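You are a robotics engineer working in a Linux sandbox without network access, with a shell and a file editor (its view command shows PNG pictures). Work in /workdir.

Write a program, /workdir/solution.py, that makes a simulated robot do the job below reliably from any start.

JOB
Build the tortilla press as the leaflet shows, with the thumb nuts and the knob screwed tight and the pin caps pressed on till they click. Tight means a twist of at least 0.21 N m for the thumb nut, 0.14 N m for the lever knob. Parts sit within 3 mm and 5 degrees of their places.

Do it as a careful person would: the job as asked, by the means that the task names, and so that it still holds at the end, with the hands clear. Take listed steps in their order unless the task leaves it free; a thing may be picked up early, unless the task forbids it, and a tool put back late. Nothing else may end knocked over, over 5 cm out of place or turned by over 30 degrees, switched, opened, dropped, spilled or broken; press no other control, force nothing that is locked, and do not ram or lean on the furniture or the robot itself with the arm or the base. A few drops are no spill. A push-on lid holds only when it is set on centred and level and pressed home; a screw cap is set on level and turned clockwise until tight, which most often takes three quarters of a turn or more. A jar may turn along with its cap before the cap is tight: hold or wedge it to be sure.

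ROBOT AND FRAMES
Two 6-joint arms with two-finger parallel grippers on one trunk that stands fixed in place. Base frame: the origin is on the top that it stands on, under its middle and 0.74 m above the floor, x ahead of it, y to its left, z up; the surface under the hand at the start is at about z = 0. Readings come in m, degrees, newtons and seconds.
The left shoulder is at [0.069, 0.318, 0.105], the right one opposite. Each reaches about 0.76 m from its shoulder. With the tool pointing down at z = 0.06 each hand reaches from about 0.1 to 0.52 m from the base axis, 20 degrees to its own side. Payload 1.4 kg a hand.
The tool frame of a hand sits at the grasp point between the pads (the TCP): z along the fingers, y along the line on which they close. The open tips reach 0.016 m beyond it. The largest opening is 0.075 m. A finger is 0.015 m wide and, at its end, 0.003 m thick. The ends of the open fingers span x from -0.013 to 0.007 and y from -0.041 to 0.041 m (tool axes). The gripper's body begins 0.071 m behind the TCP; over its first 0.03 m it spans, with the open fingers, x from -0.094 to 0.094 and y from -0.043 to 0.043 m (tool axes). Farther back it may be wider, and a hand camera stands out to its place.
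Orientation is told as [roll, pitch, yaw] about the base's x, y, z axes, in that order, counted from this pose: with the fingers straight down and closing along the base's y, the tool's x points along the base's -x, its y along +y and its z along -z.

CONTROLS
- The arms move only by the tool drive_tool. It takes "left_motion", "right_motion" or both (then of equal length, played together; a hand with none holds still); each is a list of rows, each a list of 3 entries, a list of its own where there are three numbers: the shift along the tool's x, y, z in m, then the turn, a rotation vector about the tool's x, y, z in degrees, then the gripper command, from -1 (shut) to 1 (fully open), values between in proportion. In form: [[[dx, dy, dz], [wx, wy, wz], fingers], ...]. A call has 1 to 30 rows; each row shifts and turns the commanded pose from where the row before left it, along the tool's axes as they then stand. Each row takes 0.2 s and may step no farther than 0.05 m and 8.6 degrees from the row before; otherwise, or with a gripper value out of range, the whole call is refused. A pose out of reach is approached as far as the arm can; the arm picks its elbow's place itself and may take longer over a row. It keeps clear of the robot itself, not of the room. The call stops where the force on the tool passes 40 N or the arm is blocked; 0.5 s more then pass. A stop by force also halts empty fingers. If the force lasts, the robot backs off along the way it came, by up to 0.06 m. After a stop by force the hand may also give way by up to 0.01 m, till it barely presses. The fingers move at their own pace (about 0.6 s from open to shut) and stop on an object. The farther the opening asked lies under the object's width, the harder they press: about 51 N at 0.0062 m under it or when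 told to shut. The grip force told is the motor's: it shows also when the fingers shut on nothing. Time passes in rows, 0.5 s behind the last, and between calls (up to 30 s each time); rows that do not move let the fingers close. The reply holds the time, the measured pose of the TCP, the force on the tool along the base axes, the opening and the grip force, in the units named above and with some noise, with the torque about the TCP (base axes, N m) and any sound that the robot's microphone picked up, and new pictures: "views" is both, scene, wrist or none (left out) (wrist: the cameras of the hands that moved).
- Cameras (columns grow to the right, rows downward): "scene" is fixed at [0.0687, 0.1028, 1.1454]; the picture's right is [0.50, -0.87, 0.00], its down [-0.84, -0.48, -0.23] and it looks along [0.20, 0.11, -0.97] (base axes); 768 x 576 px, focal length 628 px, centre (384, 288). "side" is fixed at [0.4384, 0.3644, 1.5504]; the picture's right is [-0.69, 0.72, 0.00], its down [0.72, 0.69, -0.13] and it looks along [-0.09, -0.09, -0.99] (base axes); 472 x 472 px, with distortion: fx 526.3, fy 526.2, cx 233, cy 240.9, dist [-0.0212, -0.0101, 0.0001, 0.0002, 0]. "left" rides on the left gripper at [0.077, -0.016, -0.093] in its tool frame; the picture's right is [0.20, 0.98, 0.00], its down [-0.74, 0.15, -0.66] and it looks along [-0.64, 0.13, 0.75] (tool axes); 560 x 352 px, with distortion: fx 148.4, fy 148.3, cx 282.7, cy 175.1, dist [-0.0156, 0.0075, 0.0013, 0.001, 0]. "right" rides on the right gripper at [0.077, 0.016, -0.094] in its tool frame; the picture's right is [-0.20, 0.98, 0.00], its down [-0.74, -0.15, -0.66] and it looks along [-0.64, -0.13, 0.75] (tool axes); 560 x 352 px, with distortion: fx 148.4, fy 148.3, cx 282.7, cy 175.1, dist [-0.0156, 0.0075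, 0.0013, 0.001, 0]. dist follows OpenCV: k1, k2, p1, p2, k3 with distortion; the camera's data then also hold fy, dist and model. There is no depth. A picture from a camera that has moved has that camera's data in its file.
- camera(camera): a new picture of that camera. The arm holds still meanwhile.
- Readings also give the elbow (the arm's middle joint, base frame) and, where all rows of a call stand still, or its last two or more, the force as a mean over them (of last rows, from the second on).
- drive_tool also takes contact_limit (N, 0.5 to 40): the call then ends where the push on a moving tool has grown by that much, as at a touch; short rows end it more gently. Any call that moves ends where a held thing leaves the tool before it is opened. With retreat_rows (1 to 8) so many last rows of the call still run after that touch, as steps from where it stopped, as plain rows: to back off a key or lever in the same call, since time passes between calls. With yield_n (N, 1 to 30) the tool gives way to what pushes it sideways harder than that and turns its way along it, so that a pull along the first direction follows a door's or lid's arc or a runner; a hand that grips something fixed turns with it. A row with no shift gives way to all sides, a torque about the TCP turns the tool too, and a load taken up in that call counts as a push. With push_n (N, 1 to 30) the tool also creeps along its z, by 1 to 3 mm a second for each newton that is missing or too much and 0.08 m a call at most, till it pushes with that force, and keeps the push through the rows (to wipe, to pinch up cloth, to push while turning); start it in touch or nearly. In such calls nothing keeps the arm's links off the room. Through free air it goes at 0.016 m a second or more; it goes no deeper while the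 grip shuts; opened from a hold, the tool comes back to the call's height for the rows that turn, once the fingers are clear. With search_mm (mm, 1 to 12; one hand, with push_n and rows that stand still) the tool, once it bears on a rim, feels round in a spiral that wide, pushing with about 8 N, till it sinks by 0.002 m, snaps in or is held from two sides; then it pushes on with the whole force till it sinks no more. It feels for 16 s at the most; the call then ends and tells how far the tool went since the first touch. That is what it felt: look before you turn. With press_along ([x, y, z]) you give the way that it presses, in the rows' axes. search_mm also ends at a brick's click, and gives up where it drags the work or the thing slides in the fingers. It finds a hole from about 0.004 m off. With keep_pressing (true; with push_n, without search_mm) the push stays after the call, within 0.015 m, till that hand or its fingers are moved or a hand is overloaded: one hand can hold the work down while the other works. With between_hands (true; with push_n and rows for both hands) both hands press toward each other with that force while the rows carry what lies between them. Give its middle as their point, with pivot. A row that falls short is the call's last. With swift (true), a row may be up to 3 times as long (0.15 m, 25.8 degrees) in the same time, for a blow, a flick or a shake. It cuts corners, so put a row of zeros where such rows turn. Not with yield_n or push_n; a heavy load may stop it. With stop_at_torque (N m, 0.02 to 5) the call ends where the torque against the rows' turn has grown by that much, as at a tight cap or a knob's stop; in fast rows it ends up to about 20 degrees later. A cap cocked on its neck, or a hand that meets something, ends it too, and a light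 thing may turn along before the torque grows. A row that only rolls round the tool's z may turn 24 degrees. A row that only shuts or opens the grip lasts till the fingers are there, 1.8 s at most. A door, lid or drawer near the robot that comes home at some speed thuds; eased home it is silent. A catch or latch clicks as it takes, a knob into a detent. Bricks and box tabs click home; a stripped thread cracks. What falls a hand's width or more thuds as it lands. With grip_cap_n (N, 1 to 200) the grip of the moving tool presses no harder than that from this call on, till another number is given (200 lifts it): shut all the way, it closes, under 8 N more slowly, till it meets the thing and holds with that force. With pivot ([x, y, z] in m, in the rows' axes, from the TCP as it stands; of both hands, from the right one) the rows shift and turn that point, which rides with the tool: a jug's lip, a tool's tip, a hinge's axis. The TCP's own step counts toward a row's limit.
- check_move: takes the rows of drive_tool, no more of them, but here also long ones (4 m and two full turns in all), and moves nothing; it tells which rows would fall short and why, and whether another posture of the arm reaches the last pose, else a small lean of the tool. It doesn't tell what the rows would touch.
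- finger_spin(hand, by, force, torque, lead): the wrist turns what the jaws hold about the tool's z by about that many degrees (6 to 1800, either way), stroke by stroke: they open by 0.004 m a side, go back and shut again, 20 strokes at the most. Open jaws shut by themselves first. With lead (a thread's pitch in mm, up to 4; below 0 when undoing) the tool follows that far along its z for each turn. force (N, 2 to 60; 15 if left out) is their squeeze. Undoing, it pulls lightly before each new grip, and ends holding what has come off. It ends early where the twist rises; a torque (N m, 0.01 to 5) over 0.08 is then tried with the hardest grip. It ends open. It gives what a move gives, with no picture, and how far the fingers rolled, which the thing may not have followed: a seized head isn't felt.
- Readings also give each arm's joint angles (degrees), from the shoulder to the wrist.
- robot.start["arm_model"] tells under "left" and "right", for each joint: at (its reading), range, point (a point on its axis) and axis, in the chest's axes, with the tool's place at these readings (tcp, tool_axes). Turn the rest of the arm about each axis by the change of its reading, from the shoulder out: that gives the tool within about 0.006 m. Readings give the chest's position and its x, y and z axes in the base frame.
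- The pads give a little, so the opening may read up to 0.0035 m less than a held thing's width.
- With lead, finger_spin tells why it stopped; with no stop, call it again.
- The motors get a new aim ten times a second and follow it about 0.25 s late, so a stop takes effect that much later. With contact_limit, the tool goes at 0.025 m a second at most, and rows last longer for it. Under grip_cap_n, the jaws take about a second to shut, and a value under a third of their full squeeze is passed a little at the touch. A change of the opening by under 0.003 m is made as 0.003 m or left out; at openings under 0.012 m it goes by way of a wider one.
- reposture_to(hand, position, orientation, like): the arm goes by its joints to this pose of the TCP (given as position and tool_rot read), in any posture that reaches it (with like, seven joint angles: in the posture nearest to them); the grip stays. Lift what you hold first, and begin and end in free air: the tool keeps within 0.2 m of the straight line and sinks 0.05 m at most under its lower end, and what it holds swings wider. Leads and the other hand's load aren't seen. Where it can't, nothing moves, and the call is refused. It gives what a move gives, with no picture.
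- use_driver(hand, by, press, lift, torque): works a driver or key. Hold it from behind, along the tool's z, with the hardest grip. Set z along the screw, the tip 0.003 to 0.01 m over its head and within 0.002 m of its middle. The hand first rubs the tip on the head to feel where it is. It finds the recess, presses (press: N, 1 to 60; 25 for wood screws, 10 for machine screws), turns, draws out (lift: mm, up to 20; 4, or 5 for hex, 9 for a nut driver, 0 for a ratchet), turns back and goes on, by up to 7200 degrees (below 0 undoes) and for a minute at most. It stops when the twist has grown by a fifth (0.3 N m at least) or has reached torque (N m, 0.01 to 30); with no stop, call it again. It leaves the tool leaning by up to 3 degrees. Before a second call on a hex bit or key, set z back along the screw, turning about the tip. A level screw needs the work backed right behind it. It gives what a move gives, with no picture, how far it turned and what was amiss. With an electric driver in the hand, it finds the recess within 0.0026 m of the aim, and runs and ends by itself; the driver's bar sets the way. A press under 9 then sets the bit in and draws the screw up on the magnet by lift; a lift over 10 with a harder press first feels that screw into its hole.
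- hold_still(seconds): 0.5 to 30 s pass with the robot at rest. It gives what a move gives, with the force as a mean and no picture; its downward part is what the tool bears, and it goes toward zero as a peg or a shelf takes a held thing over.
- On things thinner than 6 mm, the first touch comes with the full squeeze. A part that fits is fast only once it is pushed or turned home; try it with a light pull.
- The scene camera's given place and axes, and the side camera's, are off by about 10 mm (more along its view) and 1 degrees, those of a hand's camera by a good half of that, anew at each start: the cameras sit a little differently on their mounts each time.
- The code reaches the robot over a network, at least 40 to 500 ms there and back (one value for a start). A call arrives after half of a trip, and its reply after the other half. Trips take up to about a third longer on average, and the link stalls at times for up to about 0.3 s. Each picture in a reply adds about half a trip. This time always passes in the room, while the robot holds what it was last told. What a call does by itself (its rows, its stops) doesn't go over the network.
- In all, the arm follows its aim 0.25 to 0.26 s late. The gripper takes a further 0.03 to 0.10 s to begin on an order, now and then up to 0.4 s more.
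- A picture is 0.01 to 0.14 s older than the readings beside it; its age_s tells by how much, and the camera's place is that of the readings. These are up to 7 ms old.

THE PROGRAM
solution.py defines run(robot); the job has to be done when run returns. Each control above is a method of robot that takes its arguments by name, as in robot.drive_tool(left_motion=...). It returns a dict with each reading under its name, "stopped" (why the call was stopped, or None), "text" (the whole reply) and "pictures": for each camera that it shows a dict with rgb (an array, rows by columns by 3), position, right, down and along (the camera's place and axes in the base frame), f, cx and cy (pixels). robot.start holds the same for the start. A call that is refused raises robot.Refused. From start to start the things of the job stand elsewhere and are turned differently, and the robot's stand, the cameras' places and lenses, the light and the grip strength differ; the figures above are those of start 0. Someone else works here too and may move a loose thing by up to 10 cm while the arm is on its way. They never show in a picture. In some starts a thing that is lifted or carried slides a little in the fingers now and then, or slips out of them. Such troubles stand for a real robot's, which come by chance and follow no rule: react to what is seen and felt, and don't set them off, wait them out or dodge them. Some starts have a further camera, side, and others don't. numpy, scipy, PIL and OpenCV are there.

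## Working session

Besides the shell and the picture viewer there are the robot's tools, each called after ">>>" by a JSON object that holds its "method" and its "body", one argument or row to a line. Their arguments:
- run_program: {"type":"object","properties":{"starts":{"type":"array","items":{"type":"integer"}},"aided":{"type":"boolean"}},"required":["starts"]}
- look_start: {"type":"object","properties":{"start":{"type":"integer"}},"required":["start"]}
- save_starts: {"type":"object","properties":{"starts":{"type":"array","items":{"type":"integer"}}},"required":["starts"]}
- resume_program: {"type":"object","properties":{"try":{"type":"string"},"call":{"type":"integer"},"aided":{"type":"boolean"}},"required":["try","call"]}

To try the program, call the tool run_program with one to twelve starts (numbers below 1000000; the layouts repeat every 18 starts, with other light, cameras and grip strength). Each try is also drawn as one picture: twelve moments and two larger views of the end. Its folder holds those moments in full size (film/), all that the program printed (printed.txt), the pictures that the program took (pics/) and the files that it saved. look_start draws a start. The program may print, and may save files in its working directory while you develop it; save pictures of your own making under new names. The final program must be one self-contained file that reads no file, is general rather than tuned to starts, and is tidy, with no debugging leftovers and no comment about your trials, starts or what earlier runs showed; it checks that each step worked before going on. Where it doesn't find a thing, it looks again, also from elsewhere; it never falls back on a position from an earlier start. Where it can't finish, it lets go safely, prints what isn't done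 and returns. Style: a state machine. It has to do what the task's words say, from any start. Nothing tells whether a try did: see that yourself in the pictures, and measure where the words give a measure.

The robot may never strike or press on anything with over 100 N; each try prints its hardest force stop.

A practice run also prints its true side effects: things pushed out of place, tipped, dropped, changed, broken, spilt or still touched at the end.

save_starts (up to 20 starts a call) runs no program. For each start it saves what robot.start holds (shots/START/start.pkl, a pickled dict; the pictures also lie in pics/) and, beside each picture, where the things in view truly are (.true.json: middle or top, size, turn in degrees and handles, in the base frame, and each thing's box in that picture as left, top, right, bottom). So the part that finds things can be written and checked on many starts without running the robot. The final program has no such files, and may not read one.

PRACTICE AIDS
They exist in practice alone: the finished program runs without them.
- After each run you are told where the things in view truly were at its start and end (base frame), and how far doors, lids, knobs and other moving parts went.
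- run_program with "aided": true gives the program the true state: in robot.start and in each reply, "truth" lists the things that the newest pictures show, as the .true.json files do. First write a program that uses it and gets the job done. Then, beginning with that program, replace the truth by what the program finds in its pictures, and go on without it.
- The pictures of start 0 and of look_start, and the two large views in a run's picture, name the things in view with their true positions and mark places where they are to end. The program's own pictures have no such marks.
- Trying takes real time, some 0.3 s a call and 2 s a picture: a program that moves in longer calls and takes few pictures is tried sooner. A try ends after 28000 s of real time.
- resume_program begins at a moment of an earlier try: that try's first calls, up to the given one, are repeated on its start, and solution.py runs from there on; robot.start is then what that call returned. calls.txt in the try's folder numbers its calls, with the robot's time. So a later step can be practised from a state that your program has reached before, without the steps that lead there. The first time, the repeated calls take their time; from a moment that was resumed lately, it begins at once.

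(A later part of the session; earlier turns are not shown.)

>>> {"method": "run_program", "body": {
  "starts": [72,73,74,75,76,78,79,80,83,88],
  "aided": true
}}

```text
start 72: the program ran to its end; ended at 2447 s after 950 calls; force stops 0; side effects: none; picture: runs/041_start72/film.png
truly, at the start (base frame, m): press base middle [0.37, 0.25, 0.021], turned -91.0 degrees; hinge bracket middle [0.162, 0.366, 0.025], turned -104.0 degrees; lever bracket middle [0.341, -0.159, 0.046], turned -69.0 degrees; pressing plate middle [0.347, 0.669, 0.031], turned -42.0 degrees; pivot pin middle [0.359, 0.415, 0.011], turned 58.0 degrees; wear pad middle [0.125, -0.096, 0.009], turned -30.0 degrees; press lever middle [0.53, -0.119, 0.017], turned -110.0 degrees; pivot pin middle [0.414, 0.44, 0.011], turned 58.0 degrees; thumb nut middle [0.142, 0.226, 0.008], turned -70.0 degrees; thumb nut middle [0.489, 0.38, 0.008], turned -109.0 degrees; thumb nut middle [0.274, 0.102, 0.008], turned -142.0 degrees; thumb nut middle [0.338, 0.037, 0.008], turned 151.0 degrees; pin cap middle [0.459, 0.111, 0.011], turned -25.0 degrees; pin cap middle [0.358, 0.126, 0.011], turned -25.0 degrees; lever knob middle [0.086, 0.078, 0.017], turned -128.0 degrees; pin rest middle [0.391, 0.418, 0.007], turned -66.0 degrees
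truly, at the end (base frame, m): press base middle [0.37, 0.249, 0.021], turned -91.0 degrees; hinge bracket middle [0.488, 0.248, 0.051], turned -91.0 degrees; lever bracket middle [0.252, 0.251, 0.072], turned -90.0 degrees; pressing plate middle [0.39, 0.249, 0.057], turned -91.0 degrees; pivot pin middle [0.488, 0.25, 0.061], turned 179.0 degrees; wear pad middle [0.359, 0.249, 0.085], turned 0.0 degrees; press lever middle [0.36, 0.249, 0.11], turned -91.0 degrees; pivot pin middle [0.252, 0.253, 0.103], turned -1.0 degrees; thumb nut middle [0.487, 0.18, 0.037], turned -151.0 degrees; thumb nut middle [0.488, 0.316, 0.037], turned -141.0 degrees; thumb nut middle [0.251, 0.194, 0.037], turned -163.0 degrees; thumb nut middle [0.252, 0.308, 0.037], turned -132.0 degrees; pin cap middle [0.251, 0.222, 0.103], turned -1.0 degrees; pin cap middle [0.487, 0.219, 0.061], turned -1.0 degrees; lever knob middle [0.467, 0.247, 0.132], turned -62.0 degrees; pin rest middle [0.391, 0.418, 0.007], turned -66.0 degrees
lever bracket: done
hinge bracket: done
thumb nut 1: done
thumb nut 2: done
thumb nut 3: done
thumb nut 4: done
plate: done
hinge pin: done
hinge cap: done
wear pad: done
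lever: done
lever pin: done
lever cap: done
knob: done
The tortilla press is built.

start 73: the program ran to its end; ended at 2234 s after 899 calls; force stops 0; side effects: none; picture: runs/041_start73/film.png
truly, at the start (base frame, m): press base middle [0.366, -0.252, 0.021], turned -81.0 degrees; hinge bracket middle [0.184, -0.089, 0.025], turned 177.0 degrees; lever bracket middle [0.128, -0.477, 0.046], turned 133.0 degrees; pressing plate middle [0.47, 0.142, 0.031], turned -73.0 degrees; pivot pin middle [0.321, -0.054, 0.011], turned 45.0 degrees; wear pad middle [0.147, -0.26, 0.009], turned -79.0 degrees; press lever middle [0.519, -0.637, 0.017], turned 15.0 degrees; pivot pin middle [0.38, -0.042, 0.011], turned 45.0 degrees; thumb nut middle [0.469, -0.031, 0.008], turned 79.0 degrees; thumb nut middle [0.192, 0.006, 0.008], turned -84.0 degrees; thumb nut middle [0.425, -0.512, 0.008], turned 156.0 degrees; thumb nut middle [0.161, -0.379, 0.008], turned -85.0 degrees; pin cap middle [0.257, -0.4, 0.011], turned -3.0 degrees; pin cap middle [0.473, -0.414, 0.011], turned -25.0 degrees; lever knob middle [0.237, -0.461, 0.017], turned 1.0 degrees; pin rest middle [0.352, -0.059, 0.007], turned -79.0 degrees
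truly, at the end (base frame, m): press base middle [0.366, -0.252, 0.021], turned -81.0 degrees; hinge bracket middle [0.483, -0.234, 0.051], turned 99.0 degrees; lever bracket middle [0.249, -0.272, 0.072], turned -81.0 degrees; pressing plate middle [0.387, -0.249, 0.057], turned -81.0 degrees; pivot pin middle [0.482, -0.231, 0.061], turned 9.0 degrees; wear pad middle [0.356, -0.255, 0.085], turned -171.0 degrees; press lever middle [0.355, -0.254, 0.11], turned -81.0 degrees; pivot pin middle [0.247, -0.269, 0.103], turned 9.0 degrees; thumb nut middle [0.471, -0.166, 0.037], turned 53.0 degrees; thumb nut middle [0.24, -0.215, 0.037], turned -125.0 degrees; thumb nut middle [0.258, -0.327, 0.037], turned 115.0 degrees; thumb nut middle [0.493, -0.301, 0.037], turned 163.0 degrees; pin cap middle [0.252, -0.3, 0.103], turned 9.0 degrees; pin cap middle [0.487, -0.262, 0.061], turned 9.0 degrees; lever knob middle [0.46, -0.237, 0.132], turned 57.0 degrees
lever bracket: done
hinge bracket: done
thumb nut 1: done
thumb nut 2: done
thumb nut 3: done
thumb nut 4: done
plate: done
hinge pin: done
hinge cap: done
wear pad: done
lever: done
lever pin: done
lever cap: done
knob: done
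The tortilla press is built.

start 74: the program ran to its end; ended at 3957 s after 1341 calls; force stops 0; side effects: press lever pin is still touched; picture: runs/041_start74/film.png
truly, at the start (base frame, m): press base middle [0.382, 0.164, 0.021], turned -89.0 degrees; hinge bracket middle [0.159, 0.399, 0.025], turned -73.0 degrees; lever bracket middle [0.156, 0.111, 0.046], turned -82.0 degrees; pressing plate middle [0.445, 0.494, 0.031], turned -98.0 degrees; pivot pin middle [0.296, 0.312, 0.011], turned 42.0 degrees; wear pad middle [0.487, -0.115, 0.009], turned 86.0 degrees; press lever middle [0.212, -0.158, 0.017], turned -122.0 degrees; pivot pin middle [0.356, 0.32, 0.011], turned 42.0 degrees; thumb nut middle [0.289, -0.015, 0.008], turned 81.0 degrees; thumb nut middle [0.488, 0.315, 0.008], turned 30.0 degrees; thumb nut middle [0.084, 0.149, 0.008], turned 67.0 degrees; thumb nut middle [0.492, -0.247, 0.008], turned 59.0 degrees; pin cap middle [0.445, 0.025, 0.011], turned -3.0 degrees; pin cap middle [0.417, -0.041, 0.011], turned -16.0 degrees; lever knob middle [0.567, -0.136, 0.017], turned -39.0 degrees; pin rest middle [0.328, 0.305, 0.007], turned -82.0 degrees
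truly, at the end (base frame, m): press base middle [0.382, 0.162, 0.021], turned -89.0 degrees; hinge bracket middle [0.5, 0.164, 0.051], turned -89.0 degrees; lever bracket middle [0.263, 0.161, 0.072], turned -89.0 degrees; pressing plate middle [0.403, 0.163, 0.057], turned -89.0 degrees; pivot pin middle [0.5, 0.168, 0.061], turned 1.0 degrees; wear pad middle [0.373, 0.163, 0.085], turned 1.0 degrees; press lever middle [0.378, 0.162, 0.11], turned -89.0 degrees; pivot pin middle [0.264, 0.222, 0.106], turned 4.0 degrees; thumb nut middle [0.265, 0.103, 0.037], turned 76.0 degrees; thumb nut middle [0.498, 0.232, 0.037], turned -12.0 degrees; thumb nut middle [0.263, 0.217, 0.037], turned 138.0 degrees; thumb nut middle [0.501, 0.097, 0.037], turned 71.0 degrees; pin cap middle [0.445, 0.025, 0.011], turned -3.0 degrees; pin cap middle [0.501, 0.136, 0.061], turned 2.0 degrees; lever knob middle [0.567, -0.136, 0.017], turned -39.0 degrees; pin rest middle [0.328, 0.305, 0.007], turned -82.0 degrees
lever bracket: done
hinge bracket: done
thumb nut 1: done
thumb nut 2: done
thumb nut 3: done
thumb nut 4: done
plate: done
hinge pin: done
hinge cap: done
wear pad: done
lever: done
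lever pin: the pin does not go into its place
lever pin: the pin does not go into its place
lever pin: the pin does not go into its place
lever pin: the fingers closed to 0.0000 m on the pin

start 75: the program ran to its end; ended at 2254 s after 850 calls; force stops 0; side effects: none; picture: runs/041_start75/film.png
truly, at the start (base frame, m): press base middle [0.35, 0.158, 0.021], turned -87.0 degrees; hinge bracket middle [0.17, 0.425, 0.025], turned 33.0 degrees; lever bracket middle [0.243, -0.15, 0.046], turned -101.0 degrees; pressing plate middle [0.521, 0.602, 0.031], turned -35.0 degrees; pivot pin middle [0.363, 0.34, 0.011], turned 62.0 degrees; wear pad middle [0.156, -0.053, 0.009], turned 156.0 degrees; press lever middle [0.36, -0.177, 0.017], turned -13.0 degrees; pivot pin middle [0.416, 0.368, 0.011], turned 62.0 degrees; thumb nut middle [0.273, -0.029, 0.008], turned 98.0 degrees; thumb nut middle [0.491, 0.373, 0.008], turned 116.0 degrees; thumb nut middle [0.088, 0.062, 0.008], turned 104.0 degrees; thumb nut middle [0.548, -0.271, 0.008], turned 74.0 degrees; pin cap middle [0.295, 0.025, 0.011], turned -55.0 degrees; pin cap middle [0.473, 0.028, 0.011], turned -48.0 degrees; lever knob middle [0.457, -0.079, 0.017], turned 68.0 degrees; pin rest middle [0.395, 0.344, 0.007], turned -62.0 degrees
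truly, at the end (base frame, m): press base middle [0.35, 0.158, 0.021], turned -87.0 degrees; hinge bracket middle [0.468, 0.164, 0.051], turned -87.0 degrees; lever bracket middle [0.232, 0.15, 0.072], turned -87.0 degrees; pressing plate middle [0.37, 0.159, 0.057], turned -87.0 degrees; pivot pin middle [0.468, 0.167, 0.061], turned -177.0 degrees; wear pad middle [0.339, 0.158, 0.085], turned -177.0 degrees; press lever middle [0.342, 0.157, 0.11], turned -86.0 degrees; pivot pin middle [0.233, 0.153, 0.103], turned 3.0 degrees; thumb nut middle [0.229, 0.208, 0.037], turned -173.0 degrees; thumb nut middle [0.235, 0.094, 0.037], turned 69.0 degrees; thumb nut middle [0.464, 0.232, 0.037], turned 129.0 degrees; thumb nut middle [0.471, 0.097, 0.037], turned 99.0 degrees; pin cap middle [0.47, 0.135, 0.061], turned 3.0 degrees; pin cap middle [0.234, 0.122, 0.103], turned -177.0 degrees; lever knob middle [0.448, 0.164, 0.132], turned 91.0 degrees; pin rest middle [0.395, 0.344, 0.007], turned -62.0 degrees
lever bracket: done
hinge bracket: done
thumb nut 1: done
thumb nut 2: done
thumb nut 3: done
thumb nut 4: done
plate: done
hinge pin: done
hinge cap: done
wear pad: done
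lever: done
lever pin: done
lever cap: done
knob: done
The tortilla press is built.

start 76: the program ran to its end; ended at 2965 s after 1004 calls; force stops 0; side effects: none; picture: runs/041_start76/film.png
truly, at the start (base frame, m): press base middle [0.365, 0.055, 0.021], turned -90.0 degrees; hinge bracket middle [0.225, 0.415, 0.025], turned 111.0 degrees; lever bracket middle [0.156, -0.19, 0.046], turned -176.0 degrees; pressing plate middle [0.489, 0.477, 0.031], turned 1.0 degrees; pivot pin middle [0.428, 0.251, 0.011], turned 21.0 degrees; wear pad middle [0.372, -0.251, 0.009], turned -128.0 degrees; press lever middle [0.372, -0.432, 0.017], turned 69.0 degrees; pivot pin middle [0.487, 0.238, 0.011], turned 21.0 degrees; thumb nut middle [0.113, 0.098, 0.008], turned 131.0 degrees; thumb nut middle [0.399, -0.151, 0.008], turned -117.0 degrees; thumb nut middle [0.2, -0.133, 0.008], turned -106.0 degrees; thumb nut middle [0.516, -0.252, 0.008], turned 173.0 degrees; pin cap middle [0.231, -0.089, 0.011], turned -30.0 degrees; pin cap middle [0.306, -0.087, 0.011], turned -23.0 degrees; lever knob middle [0.458, -0.12, 0.017], turned 1.0 degrees; pin rest middle [0.455, 0.234, 0.007], turned -103.0 degrees
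truly, at the end (base frame, m): press base middle [0.365, 0.054, 0.021], turned -90.0 degrees; hinge bracket middle [0.483, 0.054, 0.051], turned 91.0 degrees; lever bracket middle [0.247, 0.053, 0.072], turned -90.0 degrees; pressing plate middle [0.386, 0.053, 0.057], turned -90.0 degrees; pivot pin middle [0.483, 0.056, 0.061], turned 1.0 degrees; wear pad middle [0.355, 0.052, 0.085], turned 179.0 degrees; press lever middle [0.357, 0.053, 0.11], turned -90.0 degrees; pivot pin middle [0.247, 0.055, 0.103], turned 0.0 degrees; thumb nut middle [0.247, -0.003, 0.037], turned 123.0 degrees; thumb nut middle [0.483, 0.123, 0.037], turned -100.0 degrees; thumb nut middle [0.247, 0.111, 0.037], turned -119.0 degrees; thumb nut middle [0.483, -0.013, 0.037], turned -179.0 degrees; pin cap middle [0.483, 0.025, 0.061], turned 1.0 degrees; pin cap middle [0.247, 0.024, 0.103], turned -180.0 degrees; lever knob middle [0.464, 0.053, 0.132], turned 18.0 degrees
lever bracket: done
hinge bracket: done
thumb nut 1: done
thumb nut 2: done
thumb nut 3: done
thumb nut 4: done
plate: done
hinge pin: done
hinge cap: done
wear pad: done
lever: done
lever pin: done
lever cap: done
knob: done
The tortilla press is built.

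start 78: the program ran to its end; ended at 2417 s after 823 calls; force stops 0; side effects: none; picture: runs/041_start78/film.png
truly, at the start (base frame, m): press base middle [0.365, -0.045, 0.021], turned -90.0 degrees; hinge bracket middle [0.098, 0.13, 0.025], turned -179.0 degrees; lever bracket middle [0.339, -0.306, 0.046], turned 89.0 degrees; pressing plate middle [0.545, 0.386, 0.031], turned -18.0 degrees; pivot pin middle [0.315, 0.15, 0.011], turned 30.0 degrees; wear pad middle [0.203, -0.248, 0.009], turned -31.0 degrees; press lever middle [0.323, -0.529, 0.017], turned 67.0 degrees; pivot pin middle [0.375, 0.147, 0.011], turned 30.0 degrees; thumb nut middle [0.332, 0.293, 0.008], turned -10.0 degrees; thumb nut middle [0.449, 0.118, 0.008], turned -14.0 degrees; thumb nut middle [0.449, -0.247, 0.008], turned 88.0 degrees; thumb nut middle [0.561, -0.43, 0.008], turned -166.0 degrees; pin cap middle [0.289, -0.215, 0.011], turned -31.0 degrees; pin cap middle [0.404, -0.182, 0.011], turned -35.0 degrees; lever knob middle [0.458, -0.41, 0.017], turned -22.0 degrees; pin rest middle [0.344, 0.137, 0.007], turned -93.0 degrees
truly, at the end (base frame, m): press base middle [0.365, -0.044, 0.021], turned -90.0 degrees; hinge bracket middle [0.484, -0.046, 0.051], turned 90.0 degrees; lever bracket middle [0.246, -0.043, 0.072], turned 90.0 degrees; pressing plate middle [0.386, -0.044, 0.057], turned -91.0 degrees; pivot pin middle [0.483, -0.043, 0.061], turned 0.0 degrees; wear pad middle [0.355, -0.043, 0.085], turned -1.0 degrees; press lever middle [0.356, -0.045, 0.11], turned -90.0 degrees; pivot pin middle [0.246, -0.041, 0.104], turned -2.0 degrees; thumb nut middle [0.247, -0.101, 0.037], turned -92.0 degrees; thumb nut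 middle [0.484, 0.023, 0.037], turned -29.0 degrees; thumb nut middle [0.247, 0.013, 0.037], turned 128.0 degrees; thumb nut middle [0.483, -0.113, 0.037], turned -157.0 degrees; pin cap middle [0.483, -0.075, 0.061], turned -180.0 degrees; pin cap middle [0.404, -0.182, 0.011], turned -35.0 degrees; lever knob middle [0.458, -0.41, 0.017], turned -22.0 degrees; pin rest middle [0.343, 0.137, 0.007], turned -93.0 degrees
lever bracket: done
hinge bracket: done
thumb nut 1: done
thumb nut 2: done
thumb nut 3: done
thumb nut 4: done
plate: done
hinge pin: done
hinge cap: done
wear pad: done
lever: done
lever pin: done
lever cap: no free way for the left arm
lever cap: no free way for the left arm
lever cap: no free way for the left arm
lever cap: no free way for the left arm

start 79: the program ran to its end; ended at 2250 s after 866 calls; force stops 0; side effects: none; picture: runs/041_start79/film.png
truly, at the start (base frame, m): press base middle [0.355, 0.138, 0.021], turned -87.0 degrees; hinge bracket middle [0.159, 0.4, 0.025], turned -175.0 degrees; lever bracket middle [0.161, -0.057, 0.046], turned -51.0 degrees; pressing plate middle [0.496, 0.499, 0.031], turned -90.0 degrees; pivot pin middle [0.39, 0.317, 0.011], turned 40.0 degrees; wear pad middle [0.474, -0.048, 0.009], turned -91.0 degrees; press lever middle [0.461, -0.3, 0.017], turned -142.0 degrees; pivot pin middle [0.449, 0.323, 0.011], turned 40.0 degrees; thumb nut middle [0.241, 0.54, 0.008], turned 117.0 degrees; thumb nut middle [0.497, 0.36, 0.008], turned 94.0 degrees; thumb nut middle [0.299, 0.391, 0.008], turned 106.0 degrees; thumb nut middle [0.402, -0.076, 0.008], turned -11.0 degrees; pin cap middle [0.349, -0.029, 0.011], turned -38.0 degrees; pin cap middle [0.392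, -0.011, 0.011], turned -31.0 degrees; lever knob middle [0.333, -0.136, 0.017], turned -63.0 degrees; pin rest middle [0.421, 0.309, 0.007], turned -84.0 degrees
truly, at the end (base frame, m): press base middle [0.355, 0.139, 0.021], turned -86.0 degrees; hinge bracket middle [0.473, 0.146, 0.051], turned -86.0 degrees; lever bracket middle [0.237, 0.132, 0.072], turned 93.0 degrees; pressing plate middle [0.375, 0.141, 0.057], turned -87.0 degrees; pivot pin middle [0.473, 0.149, 0.061], turned -177.0 degrees; wear pad middle [0.345, 0.14, 0.085], turned 2.0 degrees; press lever middle [0.345, 0.138, 0.11], turned -86.0 degrees; pivot pin middle [0.237, 0.134, 0.103], turned -176.0 degrees; thumb nut middle [0.233, 0.189, 0.037], turned 72.0 degrees; thumb nut middle [0.468, 0.214, 0.037], turned 47.0 degrees; thumb nut middle [0.24, 0.075, 0.037], turned 29.0 degrees; thumb nut middle [0.477, 0.078, 0.037], turned 23.0 degrees; pin cap middle [0.474, 0.118, 0.061], turned 1.0 degrees; pin cap middle [0.238, 0.103, 0.103], turned -177.0 degrees; lever knob middle [0.452, 0.146, 0.132], turned -24.0 degrees
lever bracket: done
hinge bracket: done
thumb nut 1: done
thumb nut 2: done
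thumb nut 3: done
thumb nut 4: done
plate: done
hinge pin: done
hinge cap: done
wear pad: done
lever: done
lever pin: done
lever cap: done
knob: done
The tortilla press is built.

start 80: the program ran to its end; ended at 1660 s after 600 calls; force stops 0; side effects: none; picture: runs/041_start80/film.png
truly, at the start (base frame, m): press base middle [0.349, 0.255, 0.021], turned -90.0 degrees; hinge bracket middle [0.259, 0.54, 0.025], turned -141.0 degrees; lever bracket middle [0.086, 0.119, 0.046], turned -77.0 degrees; pressing plate middle [0.533, 0.668, 0.031], turned -109.0 degrees; pivot pin middle [0.361, 0.42, 0.011], turned 37.0 degrees; wear pad middle [0.433, -0.176, 0.009], turned -176.0 degrees; press lever middle [0.608, -0.11, 0.017], turned 32.0 degrees; pivot pin middle [0.421, 0.423, 0.011], turned 37.0 degrees; thumb nut middle [0.258, 0.426, 0.008], turned -168.0 degrees; thumb nut middle [0.499, 0.421, 0.008], turned 150.0 degrees; thumb nut middle [0.455, 0.041, 0.008], turned -146.0 degrees; thumb nut middle [0.287, 0.019, 0.008], turned -173.0 degrees; pin cap middle [0.352, 0.086, 0.011], turned -43.0 degrees; pin cap middle [0.462, 0.087, 0.011], turned -10.0 degrees; lever knob middle [0.395, 0.039, 0.017], turned -85.0 degrees; pin rest middle [0.391, 0.41, 0.007], turned -87.0 degrees
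truly, at the end (base frame, m): press base middle [0.348, 0.255, 0.021], turned -90.0 degrees; hinge bracket middle [0.466, 0.256, 0.051], turned 89.0 degrees; lever bracket middle [0.23, 0.256, 0.072], turned -90.0 degrees; pressing plate middle [0.369, 0.256, 0.057], turned -90.0 degrees; pivot pin middle [0.466, 0.259, 0.061], turned 0.0 degrees; wear pad middle [0.338, 0.256, 0.085], turned -1.0 degrees; press lever middle [0.608, -0.11, 0.017], turned 32.0 degrees; pivot pin middle [0.421, 0.423, 0.011], turned 35.0 degrees; thumb nut middle [0.23, 0.313, 0.037], turned -177.0 degrees; thumb nut middle [0.466, 0.323, 0.037], turned 115.0 degrees; thumb nut middle [0.466, 0.187, 0.037], turned -150.0 degrees; thumb nut middle [0.23, 0.199, 0.037], turned 166.0 degrees; pin cap middle [0.466, 0.227, 0.061], turned 0.0 degrees; pin cap middle [0.462, 0.087, 0.011], turned -10.0 degrees; lever knob middle [0.395, 0.039, 0.017], turned -85.0 degrees; pin rest middle [0.391, 0.41, 0.007], turned -87.0 degrees
lever bracket: done
hinge bracket: done
thumb nut 1: done
thumb nut 2: done
thumb nut 3: done
thumb nut 4: done
plate: done
hinge pin: done
hinge cap: done
wear pad: done
lever: no grip takes the lever to its place
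lever: no grip takes the lever to its place
lever: no grip takes the lever to its place
lever: no grip takes the lever to its place

start 83: the program ran to its end; ended at 2211 s after 840 calls; force stops 0; side effects: none; picture: runs/041_start83/film.png
truly, at the start (base frame, m): press base middle [0.365, 0.155, 0.021], turned -90.0 degrees; hinge bracket middle [0.239, 0.564, 0.025], turned -71.0 degrees; lever bracket middle [0.469, -0.063, 0.046], turned -89.0 degrees; pressing plate middle [0.451, 0.547, 0.031], turned 23.0 degrees; pivot pin middle [0.343, 0.31, 0.011], turned 26.0 degrees; wear pad middle [0.374, -0.074, 0.009], turned 171.0 degrees; press lever middle [0.3, -0.308, 0.017], turned 150.0 degrees; pivot pin middle [0.403, 0.303, 0.011], turned 26.0 degrees; thumb nut middle [0.151, -0.036, 0.008], turned 76.0 degrees; thumb nut middle [0.473, 0.332, 0.008], turned 18.0 degrees; thumb nut middle [0.147, 0.107, 0.008], turned -30.0 degrees; thumb nut middle [0.093, 0.032, 0.008], turned 145.0 degrees; pin cap middle [0.299, 0.019, 0.011], turned -62.0 degrees; pin cap middle [0.38, 0.01, 0.011], turned -62.0 degrees; lever knob middle [0.181, -0.119, 0.017], turned 178.0 degrees; pin rest middle [0.372, 0.295, 0.007], turned -97.0 degrees
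truly, at the end (base frame, m): press base middle [0.365, 0.155, 0.021], turned -90.0 degrees; hinge bracket middle [0.482, 0.154, 0.051], turned -90.0 degrees; lever bracket middle [0.247, 0.155, 0.072], turned -90.0 degrees; pressing plate middle [0.385, 0.155, 0.057], turned -90.0 degrees; pivot pin middle [0.483, 0.157, 0.061], turned -180.0 degrees; wear pad middle [0.354, 0.155, 0.085], turned -180.0 degrees; press lever middle [0.355, 0.155, 0.11], turned -90.0 degrees; pivot pin middle [0.246, 0.158, 0.103], turned 0.0 degrees; thumb nut middle [0.247, 0.212, 0.037], turned 170.0 degrees; thumb nut middle [0.483, 0.223, 0.037], turned 18.0 degrees; thumb nut middle [0.247, 0.098, 0.037], turned -43.0 degrees; thumb nut middle [0.483, 0.087, 0.037], turned 53.0 degrees; pin cap middle [0.483, 0.126, 0.061], turned 0.0 degrees; pin cap middle [0.246, 0.126, 0.103], turned 180.0 degrees; lever knob middle [0.462, 0.155, 0.132], turned -114.0 degrees
lever bracket: done
hinge bracket: done
thumb nut 1: done
thumb nut 2: done
thumb nut 3: done
thumb nut 4: done
plate: done
hinge pin: done
hinge cap: done
wear pad: done
lever: done
lever pin: done
lever cap: done
knob: done
The tortilla press is built.

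start 88: the program ran to its end; ended at 2702 s after 925 calls; force stops 0; side effects: none; picture: runs/041_start88/film.png
truly, at the start (base frame, m): press base middle [0.362, -0.066, 0.021], turned -95.0 degrees; hinge bracket middle [0.194, 0.141, 0.025], turned -168.0 degrees; lever bracket middle [0.101, -0.122, 0.046], turned 66.0 degrees; pressing plate middle [0.543, 0.35, 0.031], turned -41.0 degrees; pivot pin middle [0.335, 0.17, 0.011], turned 18.0 degrees; wear pad middle [0.514, -0.43, 0.009], turned 38.0 degrees; press lever middle [0.328, -0.424, 0.017], turned 128.0 degrees; pivot pin middle [0.393, 0.155, 0.011], turned 18.0 degrees; thumb nut middle [0.508, 0.163, 0.008], turned -61.0 degrees; thumb nut middle [0.431, 0.082, 0.008], turned -48.0 degrees; thumb nut middle [0.41, -0.26, 0.008], turned 61.0 degrees; thumb nut middle [0.593, -0.357, 0.008], turned -136.0 degrees; pin cap middle [0.318, -0.244, 0.011], turned -36.0 degrees; pin cap middle [0.372, -0.209, 0.011], turned -14.0 degrees; lever knob middle [0.481, -0.238, 0.017], turned 67.0 degrees; pin rest middle [0.361, 0.152, 0.007], turned -105.0 degrees
truly, at the end (base frame, m): press base middle [0.362, -0.066, 0.021], turned -95.0 degrees; hinge bracket middle [0.48, -0.077, 0.05], turned 85.0 degrees; lever bracket middle [0.244, -0.055, 0.072], turned -95.0 degrees; pressing plate middle [0.383, -0.068, 0.057], turned -95.0 degrees; pivot pin middle [0.244, -0.053, 0.103], turned -4.0 degrees; wear pad middle [0.352, -0.065, 0.085], turned -6.0 degrees; press lever middle [0.353, -0.065, 0.11], turned -95.0 degrees; pivot pin middle [0.48, -0.073, 0.061], turned -6.0 degrees; thumb nut middle [0.486, -0.009, 0.037], turned -103.0 degrees; thumb nut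 middle [0.239, -0.111, 0.037], turned -108.0 degrees; thumb nut middle [0.25, 0.002, 0.037], turned 100.0 degrees; thumb nut middle [0.473, -0.144, 0.037], turned -133.0 degrees; pin cap middle [0.241, -0.084, 0.103], turned 176.0 degrees; pin cap middle [0.477, -0.104, 0.061], turned 175.0 degrees; lever knob middle [0.459, -0.075, 0.132], turned 81.0 degrees
lever bracket: done
hinge bracket: done
thumb nut 1: done
thumb nut 2: done
thumb nut 3: done
thumb nut 4: done
plate: done
hinge pin: done
hinge cap: done
wear pad: done
lever: done
lever pin: done
lever cap: done
knob: done
The tortilla press is built.
```

```bash
cd /workdir; wc -l src/*
```

```text
   136 src/s01_math.py
   298 src/s02_shapes.py
   231 src/s03_vision.py
   129 src/s04_belief.py
   214 src/s05_arm.py
   177 src/s06_space.py
   135 src/s07_grips.py
   260 src/s08_rig.py
   413 src/s09_search.py
   212 src/s10_plan.py
   186 src/s11_skills.py
   423 src/s12_job.py
  2814 total
```

```bash
cd /workdir; bash dev/sum.sh 041 74; python dev/score.py 041
```

```text
== 041_start74 [1341 3957s]
 48:L0.2 s0.1/0.4 L0.5 [leverB] 74:L1.4~ 92:L0.2 s1.1/1.4 L1.2 [hingeB] 123:L0.1 s-1.0/1.0 L1.2 T120x20 L1.7 [nut 1] 201:L0.0 s-0.8/1.2 L1.2 T156x15 L1.4 [nut 2] 269:L0.0 s0.0/0.3 L0.1 T180x14 L0.1 [nut 3] 341:R0.7 s1.0/0.9 L0.8 T144x17 L0.2 [nut 4] 424:L0.1 s0.8x5/1.6 L1.4 [plate] 464:L0.6 s1.5x8 L2.4 [hinge pin] 501:R6.5 s-0.4
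  543 stopped in row 6 (right hand): the arm was blocked; the commanded pose is now the measured one head pan, tilt:
    L1.5 PRESS (snap) a0.56 a0.65 [hinge cap] 590:R3.2 s2.3x7/4.6! s0.6/1.2 L0.8 [wear pad] 641:L0.2 s6.4x9/26.1! s2.4x18/7.0 L4.2 [lever] 710:L0.7 s51.8x31 s51.5x29 s43.0x10
  826 TROUBLE the pin does not go into its place
    RECOVER 839:L0.5 s52.9x27 s52.4x30 s51.8x27
  964 TROUBLE the pin does not go into its place
    RECOVER 978:L1.2 s2.3x34 L17.7! L17.7! REFIT s49.1x26 s51.8x29 s50.1x29
  1186 TROUBLE the pin does not go into its place
    RECOVER L59.6! REFIT
  1197 FORGET pin [267.95 222.14 104.13]
  1197 TROUBLE the fingers closed to 0.0000 m on the pin
    RECOVER 1210:L1.0 s51.6x30 s52.4x29 s52.5x28
  1340 TROUBLE the pin does not go into its place
   
/workdir/runs/041_start72
   plate hinge+1-0 lever+1-0 plate+0-1
   hinge cap hinge+1-0 lever+1-0 plate+1-1 pin+1+2 cap+0-2
   wear pad hinge+1-0 lever+1-0 plate+1-1 pad+1-1 pin+1+2 cap+0-2
   lever cap hinge+1+1 lever+1+1 plate+1+0 pad+1-0 lever+1-0 pin+1+2 pin+1+2 cap+0-1 cap+0-1
   knob hinge+0+0 lever-0+0 plate-1+0 pad-1-0 lever-2-0 knob-1-1 pin-0+2 pin-0+2 cap-1-1 cap-1-1
/workdir/runs/041_start73
   plate hinge+0-0 lever-1-0 plate-2-0
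   hinge cap hinge+0-0 lever-1-0 plate+0-0 pin-0+2 cap-0-1
   wear pad hinge+0-0 lever-1-0 plate+0-0 pad+1-1 pin-0+2 cap-0-1
   lever cap hinge+0-1 lever-1-1 plate+0-0 pad-0-1 lever-1-2 pin-0+1 pin-0+2 cap-0-1 cap-0-2
   knob hinge+0-1 lever-1-1 plate+0-0 pad-0-1 lever-3-0 knob-3-0 pin-0+1 pin-2+2 cap-2-1 cap-0-2
/workdir/runs/041_start74
   plate hinge+1-0 lever-0-0 plate+1+1
   hinge cap hinge+1-0 lever-0-0 plate+1+1 pin+1+2 cap+2-0
   wear pad hinge+1-0 lever-0-0 plate+1+1 pad+1+1 pin+1+2 cap+2-0
/workdir/runs/041_start75
   plate hinge+0-0 lever-0-0 plate-1+1
   hinge cap hinge+0-0 lever-0-0 plate-1+1 pin+0+2 cap-0-1
   wear pad hinge+0-0 lever-0-0 plate-1+1 pad-1+1 pin+0+2 cap-0-1
   lever cap hinge+0-1 lever-0-1 plate-1-0 pad-1-0 lever-0-1 pin+0+1 pin-0+1 cap+0-2 cap+0-1
   knob hinge+0-1 lever-0-1 plate-1-0 pad-1+1 lever-0-1 knob-0+0 pin+0+1 pin+1+1 cap+0-2 cap+0-1
/workdir/runs/041_start76
   plate hinge+0+0 lever+0+0 plate+0-1
   hinge cap hinge+0+0 lever+0+0 plate+0-1 pin+0+1 cap+0-1
   wear pad hinge+0+0 lever+0+0 plate+0-1 pad-0-1 pin+0+1 cap+0-1
   lever cap hinge-0-0 lever-0-0 plate-0-1 pad-0-1 lever-1+0 pin+0+1 pin-1+2 cap-0-2 cap-1-1
   knob hinge-0-0 lever-0-0 plate-0-1 pad-0-2 lever-0-1 knob+0-1 pin+0+1 pin+0+1 cap-0-2 cap-0-2
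/workdir/runs/041_start78
   plate hinge+1-0 lever-1-0 plate+0-2
   hinge cap hinge+1-0 lever-1-0 plate-0+0 pin-0+2 cap+1-2
   wear pad hinge+1-0 lever-1-0 plate-0+0 pad-0+1 pin-0+2 cap+1-2
/workdir/runs/041_start79
   plate hinge+0-1 lever-0-1 plate-3+1
   hinge cap hinge+0-0 lever-0-0 plate-1+1 pin-1+3 cap-0-0
   wear pad hinge+0-0 lever-0-0 plate-1+1 pad+0+3 pin-1+3 cap-0-0
   lever cap hinge+0-0 lever-0-0 plate-1+1 pad+0+2 lever-0-1 pin+0+2 pin+1+2 cap-0-0 cap+1-1
   knob hinge+0-0 lever-0-0 plate-1+1 pad+0+2 lever-2-0 knob-1+1 pin+0+2 pin-0+1 cap-0-0 cap-1-1
/workdir/runs/041_start80
   plate hinge+0+0 lever+0+0 plate+0+0
   hinge cap hinge+0+1 lever+0+1 plate+0+1 pin+0+3 cap+0-0
   wear pad hinge+0+1 lever+0+1 plate+0+1 pad+0+1 pin+0+3 cap+0-0
/workdir/runs/041_start83
   plate hinge-1-1 lever+0-1 plate-1+0
   hinge cap hinge-1-1 lever+0-1 plate-1+0 pin-0+2 cap+0-1
   wear pad hinge-1-1 lever+0-1 plate-1+0 pad-1-0 pin-0+2 cap+0-1
   lever cap hinge-1-1 lever+0-1 plate-1+0 pad-1-0 lever-2-0 pin-0+2 pin-1+1 cap+0-1 cap-1-2
   knob hinge-1-1 lever+0-1 plate-1+0 pad-1-0 lever-2-0 knob-2+0 pin-0+2 pin-1+2 cap+0-1 cap-1-2
/workdir/runs/041_start88
   plate hinge+1-0 lever-0-0 plate-1-1
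   hinge cap hinge+1-0 lever-0-0 plate+0-1 pin+0+2 cap+0-1
   wear pad hinge+1-0 lever-0-0 plate+0-1 pad+0-1 pin+0+2 cap+0-1
   lever cap hinge+1-1 lever-0-1 plate+0-1 pad+0-1 lever-1-1 pin-2+0 pin+0+2 cap-1-2 cap+0-0
   knob hinge+1+0 lever-1+0 plate+0-0 pad-0+0 lever-1+0 knob-1+0 pin-1+1 pin+0+3 cap-1-1 cap+0+1
```

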